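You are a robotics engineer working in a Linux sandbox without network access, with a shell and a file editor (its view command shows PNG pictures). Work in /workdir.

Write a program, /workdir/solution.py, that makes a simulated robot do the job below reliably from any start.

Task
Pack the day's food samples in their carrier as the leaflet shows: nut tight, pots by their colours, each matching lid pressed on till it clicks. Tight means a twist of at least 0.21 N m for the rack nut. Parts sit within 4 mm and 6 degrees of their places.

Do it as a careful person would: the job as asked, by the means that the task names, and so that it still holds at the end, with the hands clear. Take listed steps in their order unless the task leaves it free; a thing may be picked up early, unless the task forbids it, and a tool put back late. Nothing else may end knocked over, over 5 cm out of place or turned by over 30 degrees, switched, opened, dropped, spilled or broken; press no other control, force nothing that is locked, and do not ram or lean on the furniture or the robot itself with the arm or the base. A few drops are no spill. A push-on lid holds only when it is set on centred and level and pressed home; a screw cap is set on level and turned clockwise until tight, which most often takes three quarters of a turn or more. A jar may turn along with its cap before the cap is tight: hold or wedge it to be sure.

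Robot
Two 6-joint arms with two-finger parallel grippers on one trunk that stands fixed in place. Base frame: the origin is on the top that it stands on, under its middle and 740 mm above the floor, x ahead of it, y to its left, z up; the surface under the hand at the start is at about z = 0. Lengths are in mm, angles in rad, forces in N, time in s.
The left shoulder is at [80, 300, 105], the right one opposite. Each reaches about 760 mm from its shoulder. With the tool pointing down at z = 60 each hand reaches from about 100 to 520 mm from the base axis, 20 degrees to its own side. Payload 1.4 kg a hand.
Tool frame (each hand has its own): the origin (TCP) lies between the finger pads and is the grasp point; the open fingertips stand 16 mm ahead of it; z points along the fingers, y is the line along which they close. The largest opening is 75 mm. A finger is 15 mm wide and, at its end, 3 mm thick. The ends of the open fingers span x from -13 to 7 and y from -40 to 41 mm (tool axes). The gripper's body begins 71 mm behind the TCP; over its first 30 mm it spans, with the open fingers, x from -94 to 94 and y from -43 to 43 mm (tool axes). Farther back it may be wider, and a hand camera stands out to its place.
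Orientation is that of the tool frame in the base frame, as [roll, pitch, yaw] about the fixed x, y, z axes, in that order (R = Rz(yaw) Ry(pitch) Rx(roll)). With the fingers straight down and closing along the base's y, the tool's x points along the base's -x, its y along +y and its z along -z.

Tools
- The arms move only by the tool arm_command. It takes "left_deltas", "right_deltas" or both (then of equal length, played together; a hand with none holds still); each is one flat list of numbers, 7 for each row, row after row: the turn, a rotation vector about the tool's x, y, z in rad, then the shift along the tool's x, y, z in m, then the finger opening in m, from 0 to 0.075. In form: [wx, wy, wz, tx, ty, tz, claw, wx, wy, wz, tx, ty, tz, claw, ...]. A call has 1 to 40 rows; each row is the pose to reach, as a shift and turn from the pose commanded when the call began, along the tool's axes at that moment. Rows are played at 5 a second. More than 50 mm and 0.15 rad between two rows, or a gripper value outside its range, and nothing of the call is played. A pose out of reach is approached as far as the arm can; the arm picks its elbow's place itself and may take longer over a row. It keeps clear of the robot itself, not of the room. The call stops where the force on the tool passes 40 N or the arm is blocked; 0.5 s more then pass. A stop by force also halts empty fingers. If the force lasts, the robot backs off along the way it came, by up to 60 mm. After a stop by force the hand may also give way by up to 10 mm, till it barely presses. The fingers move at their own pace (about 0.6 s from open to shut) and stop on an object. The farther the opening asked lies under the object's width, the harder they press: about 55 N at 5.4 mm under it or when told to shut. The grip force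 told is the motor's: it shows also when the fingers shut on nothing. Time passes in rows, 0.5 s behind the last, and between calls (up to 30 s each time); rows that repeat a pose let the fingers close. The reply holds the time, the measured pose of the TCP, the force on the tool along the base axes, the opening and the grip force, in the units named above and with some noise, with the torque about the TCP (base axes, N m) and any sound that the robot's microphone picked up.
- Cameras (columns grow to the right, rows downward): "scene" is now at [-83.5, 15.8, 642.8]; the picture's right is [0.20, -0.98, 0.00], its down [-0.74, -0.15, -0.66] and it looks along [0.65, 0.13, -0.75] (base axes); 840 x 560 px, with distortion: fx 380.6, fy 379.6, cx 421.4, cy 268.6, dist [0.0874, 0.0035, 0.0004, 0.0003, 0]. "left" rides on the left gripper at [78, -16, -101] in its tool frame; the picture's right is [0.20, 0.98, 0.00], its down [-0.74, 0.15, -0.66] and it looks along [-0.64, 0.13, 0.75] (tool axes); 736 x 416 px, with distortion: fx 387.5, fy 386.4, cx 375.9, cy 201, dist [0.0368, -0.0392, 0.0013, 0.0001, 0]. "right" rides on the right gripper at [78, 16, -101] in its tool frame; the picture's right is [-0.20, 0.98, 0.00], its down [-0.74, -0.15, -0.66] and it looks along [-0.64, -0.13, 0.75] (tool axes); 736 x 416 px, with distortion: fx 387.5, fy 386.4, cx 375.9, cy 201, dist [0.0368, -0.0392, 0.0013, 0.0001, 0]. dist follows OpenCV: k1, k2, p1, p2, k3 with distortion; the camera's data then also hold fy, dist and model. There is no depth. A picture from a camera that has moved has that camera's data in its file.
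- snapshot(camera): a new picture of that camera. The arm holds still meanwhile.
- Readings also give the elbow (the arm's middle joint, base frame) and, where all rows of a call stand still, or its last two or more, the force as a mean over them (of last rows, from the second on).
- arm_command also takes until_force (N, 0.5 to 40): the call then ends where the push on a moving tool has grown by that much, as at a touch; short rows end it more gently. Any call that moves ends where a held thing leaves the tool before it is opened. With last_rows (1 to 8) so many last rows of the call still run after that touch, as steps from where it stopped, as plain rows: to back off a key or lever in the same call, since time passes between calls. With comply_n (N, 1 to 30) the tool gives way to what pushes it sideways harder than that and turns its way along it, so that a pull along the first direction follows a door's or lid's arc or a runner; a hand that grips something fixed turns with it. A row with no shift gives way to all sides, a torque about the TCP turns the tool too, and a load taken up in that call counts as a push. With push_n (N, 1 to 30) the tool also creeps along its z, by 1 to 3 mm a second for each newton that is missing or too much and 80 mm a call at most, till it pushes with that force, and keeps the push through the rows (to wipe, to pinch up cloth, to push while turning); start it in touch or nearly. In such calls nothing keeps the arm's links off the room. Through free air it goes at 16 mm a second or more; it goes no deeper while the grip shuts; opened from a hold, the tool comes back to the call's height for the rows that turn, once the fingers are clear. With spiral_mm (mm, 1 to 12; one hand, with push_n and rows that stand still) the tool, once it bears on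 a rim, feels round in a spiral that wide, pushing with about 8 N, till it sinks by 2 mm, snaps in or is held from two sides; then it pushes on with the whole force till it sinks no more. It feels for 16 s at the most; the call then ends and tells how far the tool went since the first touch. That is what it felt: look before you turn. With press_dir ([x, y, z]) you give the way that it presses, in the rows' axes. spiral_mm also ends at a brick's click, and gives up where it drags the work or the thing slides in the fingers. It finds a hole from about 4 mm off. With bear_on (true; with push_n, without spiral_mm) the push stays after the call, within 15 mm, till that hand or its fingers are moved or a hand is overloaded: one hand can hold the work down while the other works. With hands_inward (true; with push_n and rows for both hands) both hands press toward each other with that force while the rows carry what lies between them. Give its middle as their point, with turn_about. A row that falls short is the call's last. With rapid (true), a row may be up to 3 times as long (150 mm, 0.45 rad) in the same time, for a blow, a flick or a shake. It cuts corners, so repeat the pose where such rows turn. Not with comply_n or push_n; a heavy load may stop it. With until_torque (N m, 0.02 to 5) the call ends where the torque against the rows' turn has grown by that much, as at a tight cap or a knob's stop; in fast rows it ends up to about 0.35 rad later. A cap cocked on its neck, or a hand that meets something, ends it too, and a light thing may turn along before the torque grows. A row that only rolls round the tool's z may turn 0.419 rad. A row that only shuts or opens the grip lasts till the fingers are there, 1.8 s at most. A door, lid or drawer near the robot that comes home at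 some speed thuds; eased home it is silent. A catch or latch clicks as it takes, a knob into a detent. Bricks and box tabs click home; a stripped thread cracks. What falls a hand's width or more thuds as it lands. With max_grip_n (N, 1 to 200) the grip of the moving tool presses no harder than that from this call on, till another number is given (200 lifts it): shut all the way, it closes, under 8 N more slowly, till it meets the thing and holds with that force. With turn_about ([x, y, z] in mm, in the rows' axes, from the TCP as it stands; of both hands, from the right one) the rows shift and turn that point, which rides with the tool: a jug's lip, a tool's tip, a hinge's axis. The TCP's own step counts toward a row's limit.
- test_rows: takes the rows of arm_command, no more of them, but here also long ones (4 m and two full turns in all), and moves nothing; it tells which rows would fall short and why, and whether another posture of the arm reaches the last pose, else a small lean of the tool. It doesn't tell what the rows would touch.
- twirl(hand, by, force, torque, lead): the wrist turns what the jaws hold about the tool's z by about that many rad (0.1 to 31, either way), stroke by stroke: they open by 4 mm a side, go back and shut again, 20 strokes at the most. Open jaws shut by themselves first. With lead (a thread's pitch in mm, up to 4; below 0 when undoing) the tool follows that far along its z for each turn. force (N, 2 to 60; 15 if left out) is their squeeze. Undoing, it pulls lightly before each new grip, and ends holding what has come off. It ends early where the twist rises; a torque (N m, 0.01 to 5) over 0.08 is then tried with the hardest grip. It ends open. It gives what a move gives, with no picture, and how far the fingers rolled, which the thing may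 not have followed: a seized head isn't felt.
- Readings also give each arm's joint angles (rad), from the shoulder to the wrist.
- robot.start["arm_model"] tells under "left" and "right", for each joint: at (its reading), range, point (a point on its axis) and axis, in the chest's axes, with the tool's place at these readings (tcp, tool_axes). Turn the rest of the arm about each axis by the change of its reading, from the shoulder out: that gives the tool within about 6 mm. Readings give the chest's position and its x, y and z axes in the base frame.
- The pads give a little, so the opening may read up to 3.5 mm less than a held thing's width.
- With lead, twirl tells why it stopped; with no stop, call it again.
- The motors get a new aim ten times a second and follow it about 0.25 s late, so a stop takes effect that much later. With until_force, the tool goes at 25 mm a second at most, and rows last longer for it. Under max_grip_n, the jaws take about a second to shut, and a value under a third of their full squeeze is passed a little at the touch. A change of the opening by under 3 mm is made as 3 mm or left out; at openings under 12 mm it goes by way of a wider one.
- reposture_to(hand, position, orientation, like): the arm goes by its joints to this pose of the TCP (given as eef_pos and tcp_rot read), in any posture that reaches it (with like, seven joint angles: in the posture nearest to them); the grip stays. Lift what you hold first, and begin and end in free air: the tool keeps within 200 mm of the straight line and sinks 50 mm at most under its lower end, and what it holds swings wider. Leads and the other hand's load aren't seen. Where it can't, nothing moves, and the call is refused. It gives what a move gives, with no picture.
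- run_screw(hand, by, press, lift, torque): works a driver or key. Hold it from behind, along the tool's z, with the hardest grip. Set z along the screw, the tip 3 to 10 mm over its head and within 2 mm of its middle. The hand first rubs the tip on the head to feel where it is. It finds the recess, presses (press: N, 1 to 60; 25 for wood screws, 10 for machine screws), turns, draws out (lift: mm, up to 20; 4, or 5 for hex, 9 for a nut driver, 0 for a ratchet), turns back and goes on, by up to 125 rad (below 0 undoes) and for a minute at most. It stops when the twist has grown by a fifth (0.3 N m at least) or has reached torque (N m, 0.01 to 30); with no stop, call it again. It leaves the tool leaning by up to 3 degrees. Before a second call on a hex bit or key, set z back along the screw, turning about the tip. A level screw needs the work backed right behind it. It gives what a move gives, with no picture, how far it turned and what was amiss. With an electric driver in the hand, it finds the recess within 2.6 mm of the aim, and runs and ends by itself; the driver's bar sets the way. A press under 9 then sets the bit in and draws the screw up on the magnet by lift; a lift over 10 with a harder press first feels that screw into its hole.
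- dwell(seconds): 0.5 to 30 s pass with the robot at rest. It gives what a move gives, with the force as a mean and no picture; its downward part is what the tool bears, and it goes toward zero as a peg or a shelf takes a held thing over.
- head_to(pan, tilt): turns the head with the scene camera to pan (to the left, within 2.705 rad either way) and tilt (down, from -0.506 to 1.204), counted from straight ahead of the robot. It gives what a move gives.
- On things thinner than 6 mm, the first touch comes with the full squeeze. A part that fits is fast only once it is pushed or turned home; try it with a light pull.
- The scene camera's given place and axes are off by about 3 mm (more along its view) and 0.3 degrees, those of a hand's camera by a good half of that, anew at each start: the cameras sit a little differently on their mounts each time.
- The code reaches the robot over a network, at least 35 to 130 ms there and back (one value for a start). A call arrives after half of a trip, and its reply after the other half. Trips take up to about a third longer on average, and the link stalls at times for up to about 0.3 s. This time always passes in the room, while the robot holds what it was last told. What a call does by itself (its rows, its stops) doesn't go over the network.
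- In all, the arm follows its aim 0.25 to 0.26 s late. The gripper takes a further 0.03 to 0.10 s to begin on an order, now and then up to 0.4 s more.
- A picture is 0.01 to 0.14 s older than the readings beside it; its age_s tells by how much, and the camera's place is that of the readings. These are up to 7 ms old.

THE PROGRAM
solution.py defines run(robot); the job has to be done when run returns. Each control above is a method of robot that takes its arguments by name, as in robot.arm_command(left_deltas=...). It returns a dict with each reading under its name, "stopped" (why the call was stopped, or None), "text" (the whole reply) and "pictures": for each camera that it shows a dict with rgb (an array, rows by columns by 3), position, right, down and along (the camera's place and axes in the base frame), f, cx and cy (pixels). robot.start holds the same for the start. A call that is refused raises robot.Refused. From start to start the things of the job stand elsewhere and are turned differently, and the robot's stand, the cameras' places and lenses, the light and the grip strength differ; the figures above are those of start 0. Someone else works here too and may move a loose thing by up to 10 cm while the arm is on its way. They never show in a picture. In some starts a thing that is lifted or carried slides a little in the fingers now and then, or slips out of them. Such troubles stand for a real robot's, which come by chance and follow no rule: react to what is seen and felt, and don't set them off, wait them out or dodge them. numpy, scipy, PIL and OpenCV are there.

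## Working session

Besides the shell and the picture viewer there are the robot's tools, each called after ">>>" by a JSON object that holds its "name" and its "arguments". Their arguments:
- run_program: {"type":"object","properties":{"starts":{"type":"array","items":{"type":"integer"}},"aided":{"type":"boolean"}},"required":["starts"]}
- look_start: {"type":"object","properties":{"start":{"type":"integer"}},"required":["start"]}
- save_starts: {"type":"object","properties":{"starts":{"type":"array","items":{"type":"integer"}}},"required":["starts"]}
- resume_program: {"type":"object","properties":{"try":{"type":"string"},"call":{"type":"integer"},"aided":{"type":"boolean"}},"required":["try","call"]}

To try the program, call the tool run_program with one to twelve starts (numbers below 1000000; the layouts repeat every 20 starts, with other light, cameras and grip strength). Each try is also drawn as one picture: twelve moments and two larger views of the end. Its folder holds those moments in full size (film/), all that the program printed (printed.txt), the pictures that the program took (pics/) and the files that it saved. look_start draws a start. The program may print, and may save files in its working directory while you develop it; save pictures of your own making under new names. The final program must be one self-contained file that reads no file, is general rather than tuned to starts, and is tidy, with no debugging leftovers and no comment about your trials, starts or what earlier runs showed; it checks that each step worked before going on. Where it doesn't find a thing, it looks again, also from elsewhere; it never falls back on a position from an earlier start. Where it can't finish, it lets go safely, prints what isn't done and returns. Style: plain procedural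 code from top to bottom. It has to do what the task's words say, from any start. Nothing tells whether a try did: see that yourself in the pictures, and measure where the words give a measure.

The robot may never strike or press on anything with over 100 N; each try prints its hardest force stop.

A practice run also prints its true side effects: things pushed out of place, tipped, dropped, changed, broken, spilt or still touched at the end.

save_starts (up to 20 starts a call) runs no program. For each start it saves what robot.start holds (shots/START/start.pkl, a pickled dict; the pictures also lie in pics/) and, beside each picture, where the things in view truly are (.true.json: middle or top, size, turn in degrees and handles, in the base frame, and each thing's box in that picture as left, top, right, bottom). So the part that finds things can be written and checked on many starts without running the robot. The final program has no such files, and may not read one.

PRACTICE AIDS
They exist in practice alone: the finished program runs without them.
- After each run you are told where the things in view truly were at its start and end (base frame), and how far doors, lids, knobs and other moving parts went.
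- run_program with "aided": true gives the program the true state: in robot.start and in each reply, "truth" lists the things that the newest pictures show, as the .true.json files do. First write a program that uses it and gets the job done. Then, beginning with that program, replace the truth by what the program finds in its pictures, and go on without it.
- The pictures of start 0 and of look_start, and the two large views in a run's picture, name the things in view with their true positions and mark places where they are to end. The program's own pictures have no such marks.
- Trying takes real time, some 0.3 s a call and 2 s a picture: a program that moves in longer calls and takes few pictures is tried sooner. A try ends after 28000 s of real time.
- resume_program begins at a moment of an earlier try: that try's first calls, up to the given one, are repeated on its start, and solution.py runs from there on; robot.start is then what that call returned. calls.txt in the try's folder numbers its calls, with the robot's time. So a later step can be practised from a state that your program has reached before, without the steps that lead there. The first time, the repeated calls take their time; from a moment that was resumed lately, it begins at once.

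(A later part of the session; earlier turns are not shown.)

```bash
cd /workdir; ls; wc -l src/*.py; cat src/a_head.py src/b_shapes.py
```

```text
core.py
dev
pics
runs
shots
solution.py
src
start0
v
   85 src/a_head.py
  223 src/b_shapes.py
  212 src/c_filter.py
  364 src/d_vision.py
  183 src/e_move.py
  219 src/f_plan.py
  172 src/g_find.py
  387 src/h_job.py
 1845 total
"""Pack the day's food samples in their carrier.

The leaflet's order is followed: two cold packs, the rack, its nut, four pots, four lids.

The arms' readings are some millimetres and degrees off, so a Kalman filter holds the pose of every
thing and camera together with the errors of both arms.  Each picture corrects it, by matching the
known outlines of the things to the edges in the picture.  Every grasp and every setting down is
aimed from a fresh picture and checked in another.

Lengths are in mm, angles in rad.  Poses are 4x4 matrices; a thing's frame is at the middle of its foot.
"""
import itertools
from types import SimpleNamespace as Record

import cv2
import numpy as np
from scipy.linalg import block_diag
from scipy.spatial import ConvexHull
from scipy.spatial.transform import Rotation

DEG = np.pi / 180
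UP = np.array([0.0, 0.0, 1.0])
inv = np.linalg.inv
norm = np.linalg.norm

# All that is known of the robot and the room; set_up() fills it.
world = Record()


class Setback(Exception):
    """A step didn't work; the text tells how."""


# ------------------------------------------------------------------------------------------ poses

def pose(shift=(0, 0, 0), turn=(0, 0, 0)):
    """The pose, or poses, with this shift and rotation vector."""
    shift, turn = np.broadcast_arrays(np.asarray(shift, float), np.asarray(turn, float))
    T = np.zeros(shift.shape[:-1] + (4, 4))
    T[..., :3, :3] = Rotation.from_rotvec(np.array(turn).reshape(-1, 3)).as_matrix().reshape(turn.shape + (3,))
    T[..., :3, 3] = shift
    T[..., 3, 3] = 1
    return T


def pose_of(position, rotation):
    return pose(position, Rotation.from_matrix(rotation).as_rotvec())


def nudge(twist):
    return pose(twist[..., :3], twist[..., 3:])


def twist_of(T):
    return np.concatenate([T[..., :3, 3], Rotation.from_matrix(T[..., :3, :3]).as_rotvec()], -1)


def apply(T, points):
    """Points moved by one pose or by each of several."""
    return np.asarray(points, float) @ np.swapaxes(T[..., :3, :3], -1, -2) + T[..., None, :3, 3]


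def adjoint(T):
    """Carries a twist given in the frame T over to the frame that T is given in."""
    R = T[:3, :3]
    return np.block([[R, np.cross(T[:3, 3], R.T).T], [np.zeros((3, 3)), R]])


def unit(v):
    v = np.asarray(v, float)
    return v / np.maximum(norm(v, axis=-1, keepdims=True), 1e-9)


def yaw_of(T):
    return np.arctan2(T[1, 0], T[0, 0])


def tilt_of(T):
    return np.arccos(np.clip(T[2, 2], -1, 1))


def wrap(angle, period=2 * np.pi):
    return (angle + period / 2) % period - period / 2


# ----------------------------------------------------------------------------------------- shapes

# The corner of the carrier (signs of x and y) that bears each colour's label.
CORNERS = {'red': (-1, 1), 'blue': (1, 1), 'green': (-1, -1), 'yellow': (1, -1)}
HOLE_X, HOLE_Y = 46.1, 40.1
PIN_X, PIN_TOP, STUD_TOP = 89.2, 63.7, 105.0
FLOOR_TOP, PACK_TOP, WALL_TOP, TUBE_TOP, THREAD_START = 10.0, 32.0, 50.0, 91.0, 98.5
POCKET_Y, PACK_END, LID_REST = 40.0, 76.0, 60.0
HALF_WIDTH = {'tray': 110.0, 'carrier': 95.0, 'pack': 25.0, 'rack': 67.5, 'nut': 14.0, 'pot': 22.8, 'lid': 25.05}
REST_HEIGHT = {'tray': 0.0, 'carrier': 0.0, 'pack': 4.0, 'rack': 12.0, 'nut': 4.0, 'pot': 4.0, 'lid': 4.0}
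# The turn after which a thing looks the same again; round things have none.
SYMMETRY = {'tray': np.pi, 'carrier': 2 * np.pi, 'pack': np.pi, 'rack': np.pi}

# How the colour steps across an outline, from outside to inside; 'any' takes every step.
STEPS = {'any': (0, 0, 0), 'light': (1, 1, 1), 'dark': (-1, -1, -1), 'ice': (-.8, .1, .7),
         'red': (1, -.5, -.5), 'green': (-.5, 1, -.5), 'blue': (-.7, -.1, .8), 'yellow': (.5, .5, -1)}
STEP_NAMES = list(STEPS)
STEP_WEIGHTS = unit(list(STEPS.values()))
HUES = {'red': 4 * DEG, 'yellow': 49 * DEG, 'green': 128 * DEG, 'blue': -138 * DEG, 'ice': -159 * DEG,
        'food': 52 * DEG}
TINTS = [*HUES, 'black']


def outline_points(points, along, outward, step):
    """Rows of an outline: the point, the way along the outline, the way out of it, the colour step."""
    points, along, outward = np.broadcast_arrays(points, unit(along), np.asarray(outward, float))
    return np.c_[points, along, outward, np.full(len(points), STEP_NAMES.index(step))]


def line(a, b, outward, step, count):
    way = np.subtract(b, a)
    return outline_points(a + way * (np.arange(count)[:, None] + .5) / count, way, outward, step)


def rectangle(xs, ys, z, step, count_x, count_y):
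    (x0, x1), (y0, y1) = sorted(xs), sorted(ys)
    return np.vstack([line((x0, y0, z), (x1, y0, z), (0, -1, 0), step, count_x),
                      line((x0, y1, z), (x1, y1, z), (0, 1, 0), step, count_x),
                      line((x0, y0, z), (x0, y1, z), (-1, 0, 0), step, count_y),
                      line((x1, y0, z), (x1, y1, z), (1, 0, 0), step, count_y)])


def circle(centre, radius, step, count, near=None, far=None, outward=None):
    """A level circle: all of it, or only the half near to a point, or the half far from it."""
    angle = np.arange(count) * 2 * np.pi / count
    spoke = np.c_[np.cos(angle), np.sin(angle), np.zeros(count)]
    rows = outline_points(centre + radius * spoke, np.cross(UP, spoke), spoke if outward is None else outward, step)
    for eye, side in ((near, 1), (far, -1)):
        if eye is not None:
            rows = rows[side * np.sum(unit(eye[:2] - rows[:, :2]) * spoke[:, :2], 1) > .15]
    return rows


def flanks(x, radius, z0, z1, step, count, eye):
    """The two straight sides of an upright cylinder, as seen from eye."""
    middle = np.arctan2(eye[1], eye[0] - x)
    half = np.arccos(min(1, radius / max(np.hypot(eye[1], eye[0] - x), 1)))
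    spokes = [np.array([np.cos(a), np.sin(a), 0]) for a in (middle - half, middle + half)]
    return np.vstack([line((x, 0, z0) + radius * s, (x, 0, z1) + radius * s, s, step, count) for s in spokes])


def carrier_outline(eye):
    parts = [rectangle((a * 80.3, a * 98.2), (b * 52.3, b * 94.2), 50.3, colour, 4, 9)
             for colour, (a, b) in CORNERS.items()]
    for a in (-1, 1):
        parts += [line((a * 100, -50, 50.3), (a * 100, 50, 50.3), (a, 0, 0), 'any', 8),
                  line((a * 77.5, -50, 50.3), (a * 77.5, 50, 50.3), (-a, 0, 0), 'any', 8),
                  line((-75, a * 95, 25), (75, a * 95, 25), (0, a, 0), 'any', 10),
                  line((-75, a * 86, 25), (75, a * 86, 25), (0, -a, 0), 'any', 10),
                  line((a * 58.3, -11, 21), (a * 58.3, 11, 21), (-a, 0, 0), 'any', 3),
                  flanks(a * PIN_X, 4, 52, 62, 'any', 3, eye),
                  circle((a * PIN_X, 0, 50.3), 4, 'any', 8, near=eye),
                  circle((a * PIN_X, 0, PIN_TOP), 3, 'any', 8, far=eye)]
    return parts + [flanks(0, 4, 20, 102, 'any', 12, eye), circle((0, 0, STUD_TOP), 3, 'any', 10, far=eye),
                    circle((0, 0, FLOOR_TOP), 4, 'any', 10, near=eye)]


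def pack_outline(eye):
    parts = [rectangle((x - 4, x + 4), (-18, 18), 22, 'light', 1, 7) for x in (-60.2, 0, 60.2)]
    rounding = 5.3
    for side, half, length, count in (((0, 1, 0), 25, 70, 18), ((0, -1, 0), 25, 70, 18),
                                      ((1, 0, 0), 76, 19, 6), ((-1, 0, 0), 76, 19, 6)):
        along = np.cross(UP, side)
        axis = np.multiply(side, half - rounding) + UP * (22 - rounding if eye @ side < half else rounding)
        outward = unit(np.cross(along, eye - axis))
        outward *= np.sign(outward @ side)
        middle = axis + rounding * outward
        parts.append(line(middle - length * along, middle + length * along, outward, 'ice', count))
    return parts


def finger_outline(width):
    parts = []
    for side in (-1, 1):
        for a, b, outward, count in (((6, 3.36, 12), (6, 6.89, -8), (0, 1, 0), 10),
                                     ((6, 10.29, -18), (6, 20.34, -42), (0, 1, 0), 10),
                                     ((-17.75, .05, 2), (-52.33, 2.4, -36), (-1, -1, 0), 16),
                                     ((5, .9, 16.87), (5, 1.7, 16.87), (0, 0, 1), 2)):
            ends = (np.array([a, b]) + (0, width / 2, 0)) * (1, side, 1)
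            parts.append(line(*ends, np.multiply(outward, (1, side, 1)), 'dark', count))
    return parts


def band_shows(eye):
    """Whether the coloured band round a pot can be made out; from straight above it can't."""
    return norm(eye[:2]) - 23 > .15 * (eye[2] - 46)


def outline(thing, eye):
    """The edges that a thing shows to an eye at this place of the thing's own frame."""
    colour, close = thing.colour, norm(eye) < 400
    if thing.kind == 'carrier':
        parts = carrier_outline(eye)
    elif thing.kind == 'fingers':
        parts = finger_outline(thing.parent.width)
    elif thing.kind == 'pack':
        parts = pack_outline(eye)
    elif thing.kind == 'tray':
        parts = [line((a * 110, -130, z), (a * 110, 130, z), (a, 0, 0), 'dark', 24)
                 for a in (-1, 1) for z in [2 if a * eye[0] > 110 else 9]]
        parts += [line((-95, a * 145, z), (95, a * 145, z), (0, a, 0), 'dark', 18)
                  for a in (-1, 1) for z in [2 if a * eye[1] > 145 else 9]]
    elif thing.kind == 'rack':
        parts = [circle((a * HOLE_X, b * HOLE_Y, 4.4), 23.5, 'any', 24) for a, b in CORNERS.values()]
        parts += [circle((a * PIN_X, 0, 4.4), 4.7, 'any', 8) for a in (-1, 1)]
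        parts += [rectangle((-100, 100), (-67.5, 67.5), 4.4, 'any', 20, 14), circle((0, 0, 41), 10.9, 'any', 16),
                  circle((0, 0, 41), 4.6, 'dark', 10), circle((0, 0, 4.4), 10.9, 'dark', 16, near=eye),
                  flanks(0, 10.9, 6, 38, 'dark', 5, eye)]
    elif thing.kind == 'pot':
        parts = [circle((0, 0, 62.2), 21, 'any' if close else 'yellow', 36, far=eye)]
        if band_shows(eye):
            parts += [flanks(0, 22.8, 39, 53, colour, 3, eye),
                      circle((0, 0, 38.3), 22.8, colour, 36, near=eye, outward=-UP),
                      circle((0, 0, 56), 22.8, colour if close else 'any', 36, near=eye, outward=UP)]
        if close:
            parts += [circle((0, 0, 66), 22.5, 'any', 28, far=eye),
                      circle((0, 0, 0), 20.2, 'any', 28, near=eye, outward=-UP)]
        else:
            parts += [circle((0, 0, 64), 21, 'yellow', 36, near=eye)]
    elif thing.kind == 'lid':
        parts = [circle((0, 0, 12), 25.05, colour, 48, far=eye), circle((0, 0, 12), 25.05, 'any', 36, near=eye),
                 circle((0, 0, 0), 25.05, colour if close else 'any', 48, near=eye, outward=-UP),
                 flanks(0, 25.05, 2, 10, colour, 2, eye)]
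    else:
        parts = [circle((0, 0, 14), 14, 'any', 36), circle((0, 0, 14), 4.1, 'dark', 12),
                 circle((0, 0, 0), 14, 'dark', 36, near=eye, outward=-UP)]
    rows = np.vstack(parts)
    rows[:, 3:6] *= np.sign(np.sum(np.cross(rows[:, 3:6], rows[:, 6:9]) * (eye - rows[:, :3]), 1))[:, None]
    return rows


def patches(thing, eye):
    """Points of a thing whose colour is known, and those colours as numbers in TINTS."""
    if thing.kind == 'carrier':
        spots = [((a * x, b * y, 50.3), colour) for colour, (a, b) in CORNERS.items()
                 for x, y in ((89, 58), (85, 73), (93, 73), (89, 88))]
    elif thing.kind == 'pack':
        spots = [((x, y, 22), 'ice') for x in (-69, -45, -15, 15, 45, 69) for y in (-14, 14)]
    elif thing.kind == 'lid':
        spots = [((*spot[:2], 12), thing.colour) for spot in circle((0, 0, 0), 18, 'any', 12)]
    elif thing.kind == 'pot':
        spots = [(spot[:3], 'food') for spot in circle((0, 0, 62.2), 12, 'any', 6)]
        if band_shows(eye):
            spots += [(spot[:3], thing.colour) for spot in circle((0, 0, 46), 22.8, 'any', 20, near=eye)]
    elif thing.kind == 'nut' and norm(eye[:2]) > .35 * eye[2]:
        spots = [(spot[:3], 'black') for spot in circle((0, 0, 7), 14, 'any', 16, near=eye)]
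    else:
        spots = []
    return np.reshape([spot for spot, _ in spots], (-1, 3)), np.array([TINTS.index(tint) for _, tint in spots], int)


def solid(points):
    """The convex hull of these points."""
    hull = ConvexHull(np.array(list(points), float))
    return Record(planes=np.unique(hull.equations.round(6), axis=0), corners=hull.points,
                  faces=hull.points[hull.simplices])


def skin(solids):
    """Points all over the surface of solids, some 6 mm apart."""
    points = []
    for face in np.vstack([part.faces for part in solids]):
        n = int(norm(face - np.roll(face, 1, 0), axis=1).max() / 5) + 1
        points.append(np.array([(i, j, n - i - j) for i in range(n + 1) for j in range(n + 1 - i)]) / n @ face)
    points = np.vstack(points)
    return np.vstack([points[np.unique(points // 6, axis=0, return_index=True)[1]]] + [part.corners for part in solids])


def block(xs, ys, zs):
    return solid(itertools.product(xs, ys, zs))


def drum(radius, z0, z1, x=0):
    return solid(np.vstack([circle((x, 0, z), radius * 1.02, 'any', 12)[:, :3] for z in (z0, z1)]))


SOLIDS = {
    'tray': [block((a * 106, a * 110), (-145, 145), (0, 10)) for a in (-1, 1)]
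            + [block((-110, 110), (a * 141, a * 145), (0, 10)) for a in (-1, 1)],
    'carrier': [block((a * 77.5, a * 100), (-95, 95), (0, WALL_TOP)) for a in (-1, 1)]
               + [block((-78, 78), (a * 86, a * 95), (0, 25)) for a in (-1, 1)]
               + [drum(4, WALL_TOP, PIN_TOP, a * PIN_X) for a in (-1, 1)]
               + [drum(4, 0, STUD_TOP), block((-100, 100), (-95, 95), (0, FLOOR_TOP))],
    'pack': [solid(point for x, y, z in ((76, 25, (4, 18)), (72, 21, (0, 22)))
                   for point in itertools.product((-x, x), (-y, y), z))],
    'rack': [block((-100, 100), (-67.5, 67.5), (0, 4.4)), drum(10.9, 0, 41)],
    'nut': [drum(14, 0, 14)],
    'pot': [drum(21, 0, 62.2)],
    'lid': [drum(25.05, 0, 12)],
}

# Cuts through a finger, from its tip up: tool z, the span in x, the span in y outward from the pad.
FINGER_CUTS = ((16.5, (-5.4, 5.4), (0, 2.6)), (-12, (-31, 6), (0, 7.8)), (-52, (-67, 6.5), (0, 24.5)),
               (-64, (-78, 7), (0, 24.5)))
FINGER_SOLIDS = [solid((x, y, z) for z, xs, ys in pair for x in xs for y in ys)
                 for pair in zip(FINGER_CUTS, FINGER_CUTS[1:])]
# The gripper's rail, its motor and the camera on its stalk: spans in the tool's x, y and z.
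HAND_BLOCKS = (((-94, 8), (-62, 62), (-100, -64)), ((-80, -8), (-36, 36), (-200, -100)),
               ((8, 60), (-24, 24), (-135, -95)), ((60, 96), (-36, 36), (-135, -84)))
HAND_SOLIDS = [block(*spans) for spans in HAND_BLOCKS]
FINGER_SKIN, HAND_SKIN = skin(FINGER_SOLIDS), skin(HAND_SOLIDS)
```

```bash
cd /workdir; cat src/c_filter.py src/d_vision.py
```

```text
# ------------------------------------------------------------------------------------- kinematics

JOINT_AXES = np.array([(0, 0, 1), (0, 1, 0), (0, 1, 0), (0, 1, 0), (1, 0, 0), (0, 0, 1)], float)
# How far each joint trails its command through friction.
LAGS = np.array([6.5, 17, 14, 12, 13, 13]) * 1e-3
# How hard each joint pulls toward its command, in N m a rad.
STIFFNESS = np.array([80, 80, 80, 10, 10, 10])
# What is added to the joint commands against the arm's sag, till better is learnt.
FIRST_TRIM = np.array([0, -6, -2, 0, 0, 0]) * 1e-3
LINK_MASSES = np.array([0, .7, 1.2, .9, .4, .8, .3])


def chain(arm, q):
    """The poses of the six joints and of the tool, in the frame of the arm's foot, for one set of angles or many."""
    turns = np.insert(JOINT_AXES * np.asarray(q)[..., None], 6, 0, axis=-2)
    return np.array(list(itertools.accumulate(np.moveaxis(pose(arm.links, turns), -3, 0), np.matmul)))


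def joints_for(arm, T):
    """The joint angles that put the tool at T (in the frame of the arm's foot); NaN if out of reach."""
    upper, fore, wrist = arm.links[2:5, 2]
    R = T[..., :3, :3]
    x, y, z = np.moveaxis(T[..., :3, 3] - R @ arm.links[6], -1, 0)
    swing = np.arctan2(y, x)
    cos, sin = np.cos(swing)[..., None], np.sin(swing)[..., None]
    ahead, across = cos * R[..., 0, :] + sin * R[..., 1, :], cos * R[..., 1, :] - sin * R[..., 0, :]
    pitch = np.arctan2(ahead[..., 2], R[..., 2, 2]) % (2 * np.pi)
    out = np.hypot(x, y) - arm.links[1, 0] - wrist * np.sin(pitch)
    high = z - arm.links[1, 2] - wrist * np.cos(pitch)
    bend = (out ** 2 + high ** 2 - upper ** 2 - fore ** 2) / (2 * upper * fore)
    elbow = np.arccos(np.where(np.abs(bend) < 1, bend, np.nan))
    shoulder = np.arctan2(out, high) - np.arctan2(fore * np.sin(elbow), upper + fore * np.cos(elbow))
    return np.stack([swing, shoulder, elbow, pitch - shoulder - elbow, -np.arcsin(across[..., 2]),
                     np.arctan2(across[..., 0], across[..., 1])], -1)


def joint_twists(links):
    """How each joint moves what it carries, as twists in the frame that the links are given in."""
    axes = np.einsum('jab,jb->ja', links[:6, :3, :3], JOINT_AXES)
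    return np.vstack([np.cross(links[:6, :3, 3], axes).T, axes.T])


def weight_torques(arm, q, masses):
    """The torques (N m) on the joints from masses (kg) at the joints and at the tool."""
    links = chain(arm, q)
    places, axes = links[:, :3, 3], joint_twists(links)[3:].T
    moments = np.cross(places[None] - places[:6, None], -9.8e-3 * UP) * masses[:, None]
    return np.einsum('jmk,jk,jm->j', moments, axes, np.triu(np.ones((6, 7))))


def error_terms(arm, q, play):
    """How the true joint angles differ from those read: by an offset, play in the gears, bending and drift."""
    return np.hstack([np.eye(6), np.diag(play), np.diag(weight_torques(arm, q, LINK_MASSES)), np.eye(6)])


# ----------------------------------------------------------------------------------------- filter

DRIFT = 1.2e-3


def add_unknowns(sigmas):
    first = len(world.cov)
    world.cov = block_diag(world.cov, np.diag(np.square(sigmas)))
    return slice(first, len(world.cov))


def spread(mm, degrees):
    """Standard deviations of a twist; each part is one number, or three for x, y and z."""
    return np.r_[np.broadcast_to(mm, 3), np.broadcast_to(degrees, 3) * DEG]


def add_frame(kind, parent, T, sigmas, **more):
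    """A frame whose pose on its parent is unknown by a twist of the given spread."""
    frame = Record(kind=kind, parent=parent, T=T, columns=add_unknowns(sigmas), **more)
    world.frames.append(frame)
    return frame


def locate(frame):
    """A frame's pose in the room, and the twist by which each unknown moves it."""
    if frame is None:
        return np.eye(4), np.zeros((6, len(world.cov)))
    T, slopes = locate(frame.parent)
    if frame.kind == 'hand':
        terms = error_terms(frame, frame.q, frame.play)
        links = T @ chain(frame, frame.q + terms @ frame.errors)
        slopes[:, frame.columns] += joint_twists(links) @ terms
        return links[6], slopes
    T = T @ frame.T
    slopes[:, frame.columns] += adjoint(T)
    return T, slopes


def where(frame):
    return locate(frame)[0]


def relate(frame, viewer):
    """A frame's pose in another, and the twist in its own axes by which each unknown moves it there."""
    (T, slopes), (V, viewer_slopes) = locate(frame), locate(viewer)
    return inv(V) @ T, adjoint(inv(T)) @ (slopes - viewer_slopes)


def correct(frame, viewer, T, information, pull=np.zeros(6)):
    """Take in a measured pose T of a frame in another, with the information and the rest of pull about T."""
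    taken = np.zeros(len(world.cov))
    for _ in range(3):
        now, H = relate(frame, viewer)
        gain = world.cov @ H.T @ inv(np.eye(6) + information @ H @ world.cov @ H.T)
        total = gain @ (pull + information @ (H @ taken - twist_of(inv(T) @ now)))
        for other in world.frames:
            other.T = other.T @ nudge((total - taken)[other.columns])
        for arm in world.arms:
            arm.errors += (total - taken)[arm.columns]
        taken = total
    cov = world.cov - gain @ information @ H @ world.cov
    world.cov = (cov + cov.T) / 2


def assume(frame, parent, T, sigmas):
    """Take in that a frame is at T on another, within the given spread."""
    correct(frame, parent, T, np.diag(1 / np.square(sigmas)))


def loosen(frame, sigmas):
    """Allow that a frame has moved by about this much."""
    world.cov[frame.columns, frame.columns] += np.diag(np.square(sigmas))


def attach(thing, parent):
    """From now on the thing moves with this parent: a hand, another thing, or None for the room."""
    thing.T, H = relate(thing, parent)
    change = np.eye(len(world.cov))
    change[thing.columns] = H
    world.cov = change @ world.cov @ change.T
    thing.parent = parent


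def stands_on(frame, other):
    """Whether a frame is the other one or moves with it."""
    return frame is other or frame is not None and stands_on(frame.parent, other)


def note_joints(arm, q):
    """Take in new joint readings; the farther the arm has gone, the more of its drift is new."""
    kept = np.exp(-norm(q - arm.q) / .6 - np.abs(q - arm.q) / .3)
    drift = slice(arm.columns.stop - 6, arm.columns.stop)
    arm.errors[-6:] *= kept
    world.cov[drift] *= kept[:, None]
    world.cov[:, drift] *= kept
    world.cov[drift, drift] += np.diag(DRIFT ** 2 * (1 - kept ** 2))
    arm.q = q


def read_pose(reply, name):
    return pose(reply[name + '_eef_pos'], Rotation.from_euler('xyz', reply[name + '_tcp_rot']).as_rotvec())


def camera_pose(picture):
    return pose_of(picture['position'], np.transpose([picture['right'], picture['down'], picture['along']]))


def add_arm(start, name):
    """An arm's record: its build from the robot's own model, its unknown errors and its camera."""
    model = {key: np.array(value, float) for key, value in start['arm_model'][name].items()}
    used = np.ptp(model['range'], axis=1) > 0
    points, axes = model['point'][used] + start['chest position'], model['axis'][used]
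    tool = pose_of(model['tcp'] + start['chest position'], model['tool_axes'].T)
    wrist = points[5] + axes[5] * ((points[4] - points[5]) @ axes[5])
    foot = pose(points[0] * (1, 1, 0))
    links = np.array([(0, 0, 0), (norm((points[1] - points[0])[:2]), 0, points[1, 2]),
                      UP * norm(points[2] - points[1]), UP * norm(points[3] - points[2]),
                      UP * norm(wrist - points[3]), (0, 0, 0), -apply(inv(tool), [wrist])[0]])
    arm = Record(kind='hand', name=name, foot=foot, links=links, errors=np.zeros(24), play=np.zeros(6),
                 parent=add_frame('foot', None, foot, spread((5, 5, 3), (.8, .8, 2))), held=None,
                 width=start[name + '_width'], opening=75.0, side=np.sign(foot[1, 3]))
    arm.columns = add_unknowns(np.r_[np.full(6, 3 * DEG), np.full(6, 1.5e-3), np.full(6, 1.5e-3), np.full(6, DRIFT)])
    arm.errors[6:12] = -1.5e-3
    home = joints_for(arm, inv(foot) @ tool)
    signs = np.sign(np.sum(joint_twists(chain(arm, home))[3:].T * axes, 1))
    arm.limits = np.sort(home[:, None] + signs[:, None] * (model['range'][used] - model['at'][used, None]), 1)
    arm.q = joints_for(arm, inv(foot) @ read_pose(start, name))
    arm.command = arm.q.copy()
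    arm.mount = inv(read_pose(start, name)) @ camera_pose(start['pictures'][name])
    arm.camera = add_frame('camera', arm, arm.mount, spread((1.5, 1.5, 2), .2), name=name)
    arm.fingers = add_frame('fingers', arm, np.eye(4), np.zeros(6), name='fingers', colour=None)
    arm.trim, arm.tracked = FIRST_TRIM, False
    arm.solids = [drum(46, -20, length + 30) for length in links[2:5, 2]]
    return arm


def add_thing(kind, name, colour=None):
    thing = add_frame(kind, None, np.eye(4), np.zeros(6), name=name, colour=colour, found=False, sure=False,
                      not_at=[], clicked=False, tight=False, twists=[])
    world.things.append(thing)
    return thing


def set_up(robot):
    vars(world).clear()
    vars(world).update(robot=robot, cov=np.zeros((0, 0)), frames=[], things=[], vacated=[], failures=[], snaps=0,
                       random=np.random.default_rng(0))
    world.left, world.right = world.arms = [add_arm(robot.start, name) for name in ('left', 'right')]
    world.head = add_frame('head', None, camera_pose(robot.start['pictures']['scene']), np.zeros(6))
    world.scene = add_frame('camera', world.head, np.eye(4), spread((2.5, 2.5, 4), .3), name='scene')
    world.carrier, world.rack = add_thing('carrier', 'carrier'), add_thing('rack', 'rack')
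    world.packs = [add_thing('pack', f'cold pack {number}') for number in (1, 2)]
    world.lids = {colour: add_thing('lid', f'{colour} lid', colour) for colour in CORNERS}
    world.pots = {colour: add_thing('pot', f'{colour} pot', colour) for colour in CORNERS}
    world.nut, world.tray = add_thing('nut', 'nut'), add_thing('tray', 'pot tray')


# ----------------------------------------------------------------------------------------- seeing

# How much of its outline and colours a thing has to show to count as found at a new place, and at its known one.
CLEAR_MERIT = {'tray': .85, 'carrier': .6, 'pack': .6, 'rack': .6, 'nut': .6, 'pot': .52, 'lid': .72}
FAIR_MERIT = {'tray': .6, 'carrier': .6, 'pack': .6, 'rack': .6, 'nut': .5, 'pot': .5, 'lid': .53, 'fingers': .6}


def bodies(skip=()):
    """All that is known to take up room, as pairs of a pose and the solids in its frame."""
    return [(where(thing), SOLIDS[thing.kind]) for thing in world.things
            if thing.found and not any(thing is other for other in skip)]


def arm_bodies(arm):
    links = where(arm.parent) @ chain(arm, arm.q + error_terms(arm, arm.q, arm.play) @ arm.errors)
    fingers = [links[6] @ np.diag([1, side, 1, 1]) @ pose((0, arm.width / 2, 0)) for side in (-1, 1)]
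    return ([(T, FINGER_SOLIDS) for T in fingers] + [(links[6], HAND_SOLIDS)]
            + [(T, [part]) for T, part in zip(links[1:4], arm.solids)])


def hidden(points, eye, blockers, margin):
    """Which points lie behind one of the bodies, as seen from eye."""
    behind = np.zeros(len(points), bool)
    for T, solids in blockers:
        local = np.c_[np.vstack([points, eye]), np.ones(len(points) + 1)] @ inv(T).T
        for part in solids:
            outside = local @ part.planes.T - margin
            here, there = outside[:-1], outside[-1]
            if there.max() > 0:
                fall = here - there
                crossing = here / np.where(np.abs(fall) < 1e-9, 1e-9, fall)
                enters = np.where(fall >= 0, crossing, 0).max(1)
                behind |= np.maximum(enters, 0) < np.where(fall < 0, crossing, 1).min(1)
    return behind


def develop(camera, picture):
    """A picture made ready for matching."""
    image = cv2.GaussianBlur(np.float32(picture['rgb']), (0, 0), .7)
    soft = cv2.GaussianBlur(image, (0, 0), 1)
    chroma = soft @ np.exp(2j * np.pi * np.arange(3) / 3) / (soft.mean(2) + 8)
    tints = [(np.abs(chroma) > .13) & (np.abs(wrap(np.angle(chroma) - hue)) < (.65 if name == 'food' else .4))
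             for name, hue in HUES.items()] + [image.max(2) < .4 * np.percentile(image.max(2), 85)]
    slopes = np.stack([cv2.Sobel(image, -1, *order, scale=1 / 8) for order in ((1, 0), (0, 1))], -1)
    return Record(camera=camera, lens=picture, image=image, tints=np.dstack(tints), slopes=slopes, maps={},
                  arms=[body for arm in world.arms for body in arm_bodies(arm)])


def project(view, points):
    """Pixels of points given in the camera's frame; those behind the camera land far outside."""
    lens = view.lens
    depth = np.maximum(points[..., 2], 1)
    x, y = points[..., 0] / depth, points[..., 1] / depth
    k1, k2, p1, p2, k3 = lens.get('dist', np.zeros(5))
    r = np.minimum(x * x + y * y, 2.5)
    gain = 1 + r * (k1 + r * (k2 + r * k3))
    return np.stack([lens['cx'] + lens['f'] * (x * gain + 2 * p1 * x * y + p2 * (r + 2 * x * x)),
                     lens['cy'] + lens.get('fy', lens['f']) * (y * gain + p1 * (r + 2 * y * y) + 2 * p2 * x * y)], -1)


def project_edges(view, T, edges):
    """Pixels and outward normals of an outline, for one pose in the camera's frame or for many."""
    pixels = project(view, apply(T, edges[:, :3]))
    along = unit(project(view, apply(T, edges[:, :3] + .3 * edges[:, 3:6])) - pixels)
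    return pixels, np.stack([along[..., 1], -along[..., 0]], -1)


def pixel_slopes(view, T, points):
    """How the pixels of points move with a twist of their frame."""
    small = np.diag(spread(.1, .05))
    moved = project(view, apply(T @ nudge(small), points)) - project(view, apply(T, points))
    return np.moveaxis(moved, 0, -1) / np.diag(small)


def look_up(picture, pixels):
    column = np.clip(pixels[..., 0] + .5, 0, picture.shape[1] - 1).astype(int)
    return picture[np.clip(pixels[..., 1] + .5, 0, picture.shape[0] - 1).astype(int), column]


def in_sight(view, thing, T, points):
    """Which points of a thing at T in the camera's frame show in the picture."""
    eye = where(view.camera)
    local = apply(T, points)
    pixels = project(view, local)
    seen = (local[:, 2] > 20) & np.all((pixels > 4) & (pixels < np.subtract(view.image.shape[1::-1], 5)), 1)
    if thing.kind in SOLIDS:
        for blockers, margin in ((view.arms, 1.5), (bodies([thing]), 1), ([(eye @ T, SOLIDS[thing.kind])], -1.2)):
            seen[seen] = ~hidden(apply(eye, local[seen]), eye[:3, 3], blockers, margin)
    return seen


def visible_outline(view, thing, T):
    """The edges of a thing that should show, and their share of all that face the camera."""
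    edges = outline(thing, inv(T)[:3, 3])
    seen = in_sight(view, thing, T, edges[:, :3])
    return edges[seen], seen.mean()


def edge_map(view, step, blur):
    """Strength and direction of one kind of colour step in each pixel, as complex numbers, spread out."""
    if (step, blur) not in view.maps:
        if (step, 0) not in view.maps:
            slope = view.slopes[..., 0] + 1j * view.slopes[..., 1]
            if STEP_NAMES[step] == 'any':
                sharp = (slope ** 2).sum(2) / ((np.abs(slope) ** 2).sum(2) + 50)
            else:
                slope = -slope @ STEP_WEIGHTS[step]
                sharp = slope / np.sqrt(np.abs(slope) ** 2 + 25)
            sharp[[0, -1]] = sharp[:, [0, -1]] = 0
            view.maps[step, 0] = np.float32(np.dstack([sharp.real, sharp.imag]))
        view.maps[step, blur] = cv2.GaussianBlur(view.maps[step, 0], (0, 0), blur).view(np.complex64)[..., 0]
    return view.maps[step, blur]


def edge_scores(view, poses, edges, blur):
    """How well an outline lies on the picture's edges at each of many poses, to within about blur pixels."""
    pixels, normals = project_edges(view, poses, edges)
    facing = normals[..., 0] - 1j * normals[..., 1]
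    blur = 2 ** (round(2 * np.log2(np.clip(blur, .7, 16))) / 2)
    total = np.zeros(len(poses))
    for step in np.unique(edges[:, 9]).astype(int):
        some = edges[:, 9] == step
        power = 2 if STEP_NAMES[step] == 'any' else 1
        total += (look_up(edge_map(view, step, blur), pixels[:, some]) * facing[:, some] ** power).real.sum(1)
    return total / len(edges)


def tint_matches(view, T, points, tints):
    return look_up(view.tints, project(view, apply(T, points)))[..., np.arange(len(tints)), tints]


def nearest_edges(view, pixels, normals, steps, reach):
    """For each pixel, how far along its normal the best edge within reach lies, and whether there is one."""
    offsets = np.arange(-reach - 1, reach + 1.1, .5)
    along = normals[:, None, ::-1] * (1, -1)
    line_pixels = pixels[:, None] + offsets[:, None] * normals[:, None]
    profile = np.mean([cv2.remap(view.image, np.float32(line_pixels + side * along), None, cv2.INTER_LINEAR,
                                 borderMode=cv2.BORDER_REPLICATE) for side in (-1, 0, 1)], 0)
    change = profile[:, :-2] - profile[:, 2:]
    weights = STEP_WEIGHTS[steps.astype(int)]
    strength = np.where(weights.any(1)[:, None], np.einsum('nsk,nk->ns', change, weights), norm(change, axis=2))
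    before, here, after, offsets = strength[:, :-2], strength[:, 1:-1], strength[:, 2:], offsets[2:-2]
    merit = np.sqrt(np.maximum(here, 0)) * np.exp(-(offsets / reach) ** 2)
    merit *= (here >= before) & (here > after) & (here > 4)
    best = np.arange(len(pixels)), merit.argmax(1)
    shift = .25 * (before - after)[best] / np.minimum((before - 2 * here + after)[best], -1e-6)
    return offsets[best[1]] + np.clip(shift, -.5, .5), merit[best] > 0


def rough_scores(view, poses, edges, spots, blur):
    """How well a thing's outline and colours agree with the picture at each of many poses."""
    scores = blur * edge_scores(view, poses, edges[::len(edges) // 90 + 1], blur)
    return scores + .5 * tint_matches(view, poses, *spots).mean(1) if len(spots[1]) else scores


def pixel_scatter(view, T, points, cov):
    slopes = pixel_slopes(view, T, points)
    return np.sqrt(np.einsum('nak,kl,nal->', slopes, cov, slopes) / len(points) / 2)


def visible_patches(view, thing, T):
    points, tints = patches(thing, inv(T)[:3, 3])
    seen = in_sight(view, thing, T, points)
    return points[seen], tints[seen]


def rough_twist(view, thing, T, edges, cov):
    """The twist within cov that lays an outline best on the picture, by ever narrower random draws."""
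    scatter = pixel_scatter(view, T, edges[:, :3], cov)
    values, vectors = np.linalg.eigh(cov)
    root = vectors * np.sqrt(np.maximum(values, 0))
    best, size, spots = np.zeros((1, 6)), 1.2, visible_patches(view, thing, T)
    while size * scatter > 1.5:
        count = int(np.clip(8 * (size * scatter) ** 2, 300, 6000))
        draws = np.vstack([best, best[np.arange(count) % len(best)] + size * world.random.normal(size=(count, 6))])
        scores = rough_scores(view, T @ nudge(draws @ root.T), edges, spots, np.clip(size * scatter / 5, 1, 8))
        best = draws[np.argsort(-scores * np.exp(-np.sum(draws ** 2, 1) / 120))[:10]]
        size *= .4
    return root @ best[0]


def match(view, thing, T, cov):
    """Fit a thing's outline to a picture, near the pose T in the camera's frame; None if too little shows."""
    edges, share = visible_outline(view, thing, T)
    if len(edges) < 14:
        return None
    twist = rough_twist(view, thing, T, edges, cov)
    for turn, reach in enumerate((4, 3, 3, 2, 2, 2)):
        at = T @ nudge(twist)
        if turn % 3 == 0:
            edges, share = visible_outline(view, thing, at)
        if len(edges) < 14:
            return None
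        pixels, normals = project_edges(view, at, edges)
        misses, exists = nearest_edges(view, pixels, normals, edges[:, 9], reach)
        slopes = np.einsum('na,nak->nk', normals, pixel_slopes(view, at, edges[:, :3]))
        weights = exists / (1 + (misses / (.3 * reach)) ** 2) ** (1 if reach > 2 else 2)
        weights *= 4 * min(1, 16 / max(weights.sum(), 1))
        information, pull = (slopes.T * weights) @ slopes, (slopes.T * weights) @ misses
        twist = np.linalg.solve(np.eye(6) + cov @ information, cov @ (pull + information @ twist))
    points, tints = visible_patches(view, thing, at)
    right = tint_matches(view, at, points, tints)
    coloured = min([right[tints == tint].mean() for tint in set(tints) if np.sum(tints == tint) > 2] + [.5])
    merit = np.mean(exists & (np.abs(misses) < .9)) * (.5 + coloured)
    return Record(T=at, twist=twist, information=information, pull=pull, share=share, merit=merit)


def settled(thing, poses, heights):
    """Upright poses, raised and tilted to where a thing would come to rest on a map of heights."""
    foot = skin(SOLIDS[thing.kind])
    foot = foot[foot[:, 2] < .1]
    cells = map_cells(apply(poses, foot))
    ground = np.maximum(heights[cells[..., 0], cells[..., 1]], 2) - poses[:, 2, 3:]
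    slopes = np.zeros((len(poses), 3))
    for step in np.geomspace(.2, .01, 24):
        slopes += step * unit(foot[(ground - slopes @ foot.T).argmax(1)])
    steepness = norm(slopes, axis=1, keepdims=True)
    rest = pose(np.outer((ground - slopes @ foot.T).max(1), UP), unit(np.cross(slopes, UP)) * np.arctan(steepness))
    return (poses @ rest)[steepness[:, 0] < .9]


def likely_poses(view, thing, middle, radius, fallen=False):
    """The few poses in the room, within radius of a point, where a picture most suggests a thing.

    They are upright at its usual height; or, if it has fallen, at rest on whatever lies there.
    """
    eye = where(view.camera)
    pitch = 7 if thing.kind in SYMMETRY else 3
    places = np.mgrid[90:600:pitch, -500:500:pitch, 0:1].reshape(3, -1).T + UP * REST_HEIGHT[thing.kind]
    places = places[norm(places[:, :2] - middle[:2], axis=1) < radius]
    pixels = project(view, apply(inv(eye), places))
    places = places[np.all((pixels > 0) & (pixels < view.image.shape[1::-1]), 1)]
    if not len(places):
        return []
    sight = eye[:3, 3] - places
    if thing.kind in SYMMETRY:
        yaws = np.arange(0, SYMMETRY[thing.kind], (2 if thing.kind == 'tray' else 6) * DEG)[:, None]
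        local_eye = np.array([1, 1, 5e3])
    else:
        yaws = [np.arctan2(sight[:, 1], sight[:, 0])]
        local_eye = np.array([np.median(norm(sight[:, :2], axis=1)), 0, sight[0, 2]])
    edges, spots = outline(thing, local_eye), patches(thing, local_eye)
    blur = max(1, .45 * pitch * view.lens['f'] / np.median(norm(sight, axis=1)))
    poses, scores = [], []
    for yaw in yaws:
        some = pose(places, yaw[:, None] * UP)
        if fallen:
            some = settled(thing, some, height_map(bodies([thing])))
        if len(spots[1]):
            some = some[tint_matches(view, inv(eye) @ some, *spots).mean(1) > .3]
        poses.append(some)
        scores.append(rough_scores(view, inv(eye) @ some, edges, spots, blur))
    poses = np.concatenate(poses)[np.argsort(-np.concatenate(scores))[:4000]]
    for other in world.things:
        beside = not fallen and other.parent is None and 'tray' not in (thing.kind, other.kind)
        if other.found and other is not thing and (beside or other.kind == thing.kind):
            apart = norm(poses[:, :2, 3] - where(other)[:2, 3], axis=1)
            poses = poses[apart > .75 * (HALF_WIDTH[thing.kind] + HALF_WIDTH[other.kind])]
    for place in thing.not_at:
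        poses = poses[norm(poses[:, :2, 3] - place, axis=1) > 12]
    best = []
    while len(poses) and len(best) < 6:
        best.append(poses[0])
        poses = poses[norm(poses[:, :2, 3] - poses[0, :2, 3], axis=1) > 14]
    return best


def search(view, thing, guesses, lift):
    """Try guesses at the pose of a thing, whose height may be off by about lift; take it in if it shows clearly."""
    attach(thing, None)
    cov, last, fits = np.diag(spread((3, 3, 1 + lift), (.5 + .7 * lift, .5 + .7 * lift, 3)) ** 2), thing.T, []
    for T in guesses:
        thing.T = T  # what stands on it goes along, and hides the right parts of it
        fit = match(view, thing, inv(where(view.camera)) @ T, cov)
        if (fit and fit.share > (.3 if thing is world.carrier else .45) and fit.merit > CLEAR_MERIT[thing.kind]
                and (thing.kind != 'pot' or band_shows(inv(fit.T)[:3, 3]))):
            fits.append((fit, T))
    thing.T = last
    if fits:
        fit, thing.T = max(fits, key=lambda pair: pair[0].merit * pair[0].share ** .3)
        thing.sure &= thing.found and norm((thing.T - last)[:3, 3]) < 12
        thing.found = True
        world.cov[thing.columns] = world.cov[:, thing.columns] = 0
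        loosen(thing, spread((20, 20, lift), (.7 * lift, .7 * lift, 10)))
        correct(thing, view.camera, fit.T, fit.information, fit.pull)
    return bool(fits)


def search_upright(view, thing, middle=(0, 0), radius=1e3, lift=.5):
    return search(view, thing, likely_poses(view, thing, middle, radius), lift)


def search_fallen(view, thing, point):
    """Look for a thing that may have fallen at a point, or may stand anywhere else."""
    guesses = likely_poses(view, thing, point, 130, fallen=True) + likely_poses(view, thing, point, 1e3)
    return search(view, thing, guesses, 7)


def least_share(thing):
    """How much of its outline a thing has to show to be judged; of the rack in the carrier, a hole or two will do."""
    return .085 if thing is world.rack and thing.parent is world.carrier else .25


def agrees(thing, fit):
    return fit is not None and fit.share > .8 * least_share(thing) and fit.merit > FAIR_MERIT[thing.kind]


def leeway(thing):
    """The covariance of how far a thing may have got unseen: little in the carrier; in a hand it may slide and swing."""
    if thing.parent is None:
        return np.diag(spread((5, 5, 3), (3, 3, 4)) ** 2)
    if stands_on(thing.parent, world.carrier):
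        return np.diag(spread(1.5, 1.5) ** 2)
    slide, swing = (HOLDS[thing.kind].top - HOLDS[thing.kind].tips) / 3, adjoint(inv(thing.T))[:, 4] * 8 * DEG
    return np.diag(spread((5, 5, slide), (3, 3, 4)) ** 2) + np.outer(swing, swing)


def follow(view, thing):
    """Correct the filter from how a thing shows near its known place: True, False if it isn't there, None if hidden."""
    T, H = relate(thing, view.camera)
    cov = H @ world.cov @ H.T
    edges, share = visible_outline(view, thing, T)
    if share < least_share(thing) or len(edges) < 14:
        return None
    if thing.kind not in ('carrier', 'fingers') and pixel_scatter(view, T, edges[:, :3], cov) > 20:
        return None
    fit = match(view, thing, T, cov + np.diag(spread(.4, .2) ** 2))
    if (not agrees(thing, fit) or fit.merit < .75) and thing.kind != 'fingers':
        wider = match(view, thing, T, cov + leeway(thing))
        if agrees(thing, wider) and (fit is None or wider.merit > fit.merit + .08):
            fit = wider
    if not agrees(thing, fit):
        return False
    if view.camera is world.scene and norm(fit.twist[:3]) < 6:
        return True  # the head's pictures repeat their errors, so they count only where something has changed
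    surprise = fit.twist @ np.linalg.solve(np.eye(6) + fit.information @ cov, fit.information @ fit.twist)
    if surprise > 30 and thing.kind != 'fingers':
        world.cov[thing.columns, thing.columns] += np.outer(fit.twist, fit.twist) + np.diag(spread(.3, .1) ** 2)
    correct(thing, view.camera, fit.T, fit.information, fit.pull)
    return True


def take_picture(camera):
    return develop(camera, world.robot.snapshot(camera=camera.name)['pictures'][camera.name])


def take_in(view):
    """Correct the filter from all known things in a picture; view.shows tells which were there."""
    hand = view.camera.parent
    if hand.kind == 'hand' and hand.held is None and hand.width > 70:
        follow(view, hand.fingers)
    view.shows = {}
    for thing in world.things:
        if thing.found:
            view.shows[thing.name] = follow(view, thing)
            thing.sure |= hand.kind == 'hand' and bool(view.shows[thing.name])
            view.arms = [body for arm in world.arms for body in arm_bodies(arm)]
    return view


def look(camera):
    return take_in(take_picture(camera))
```

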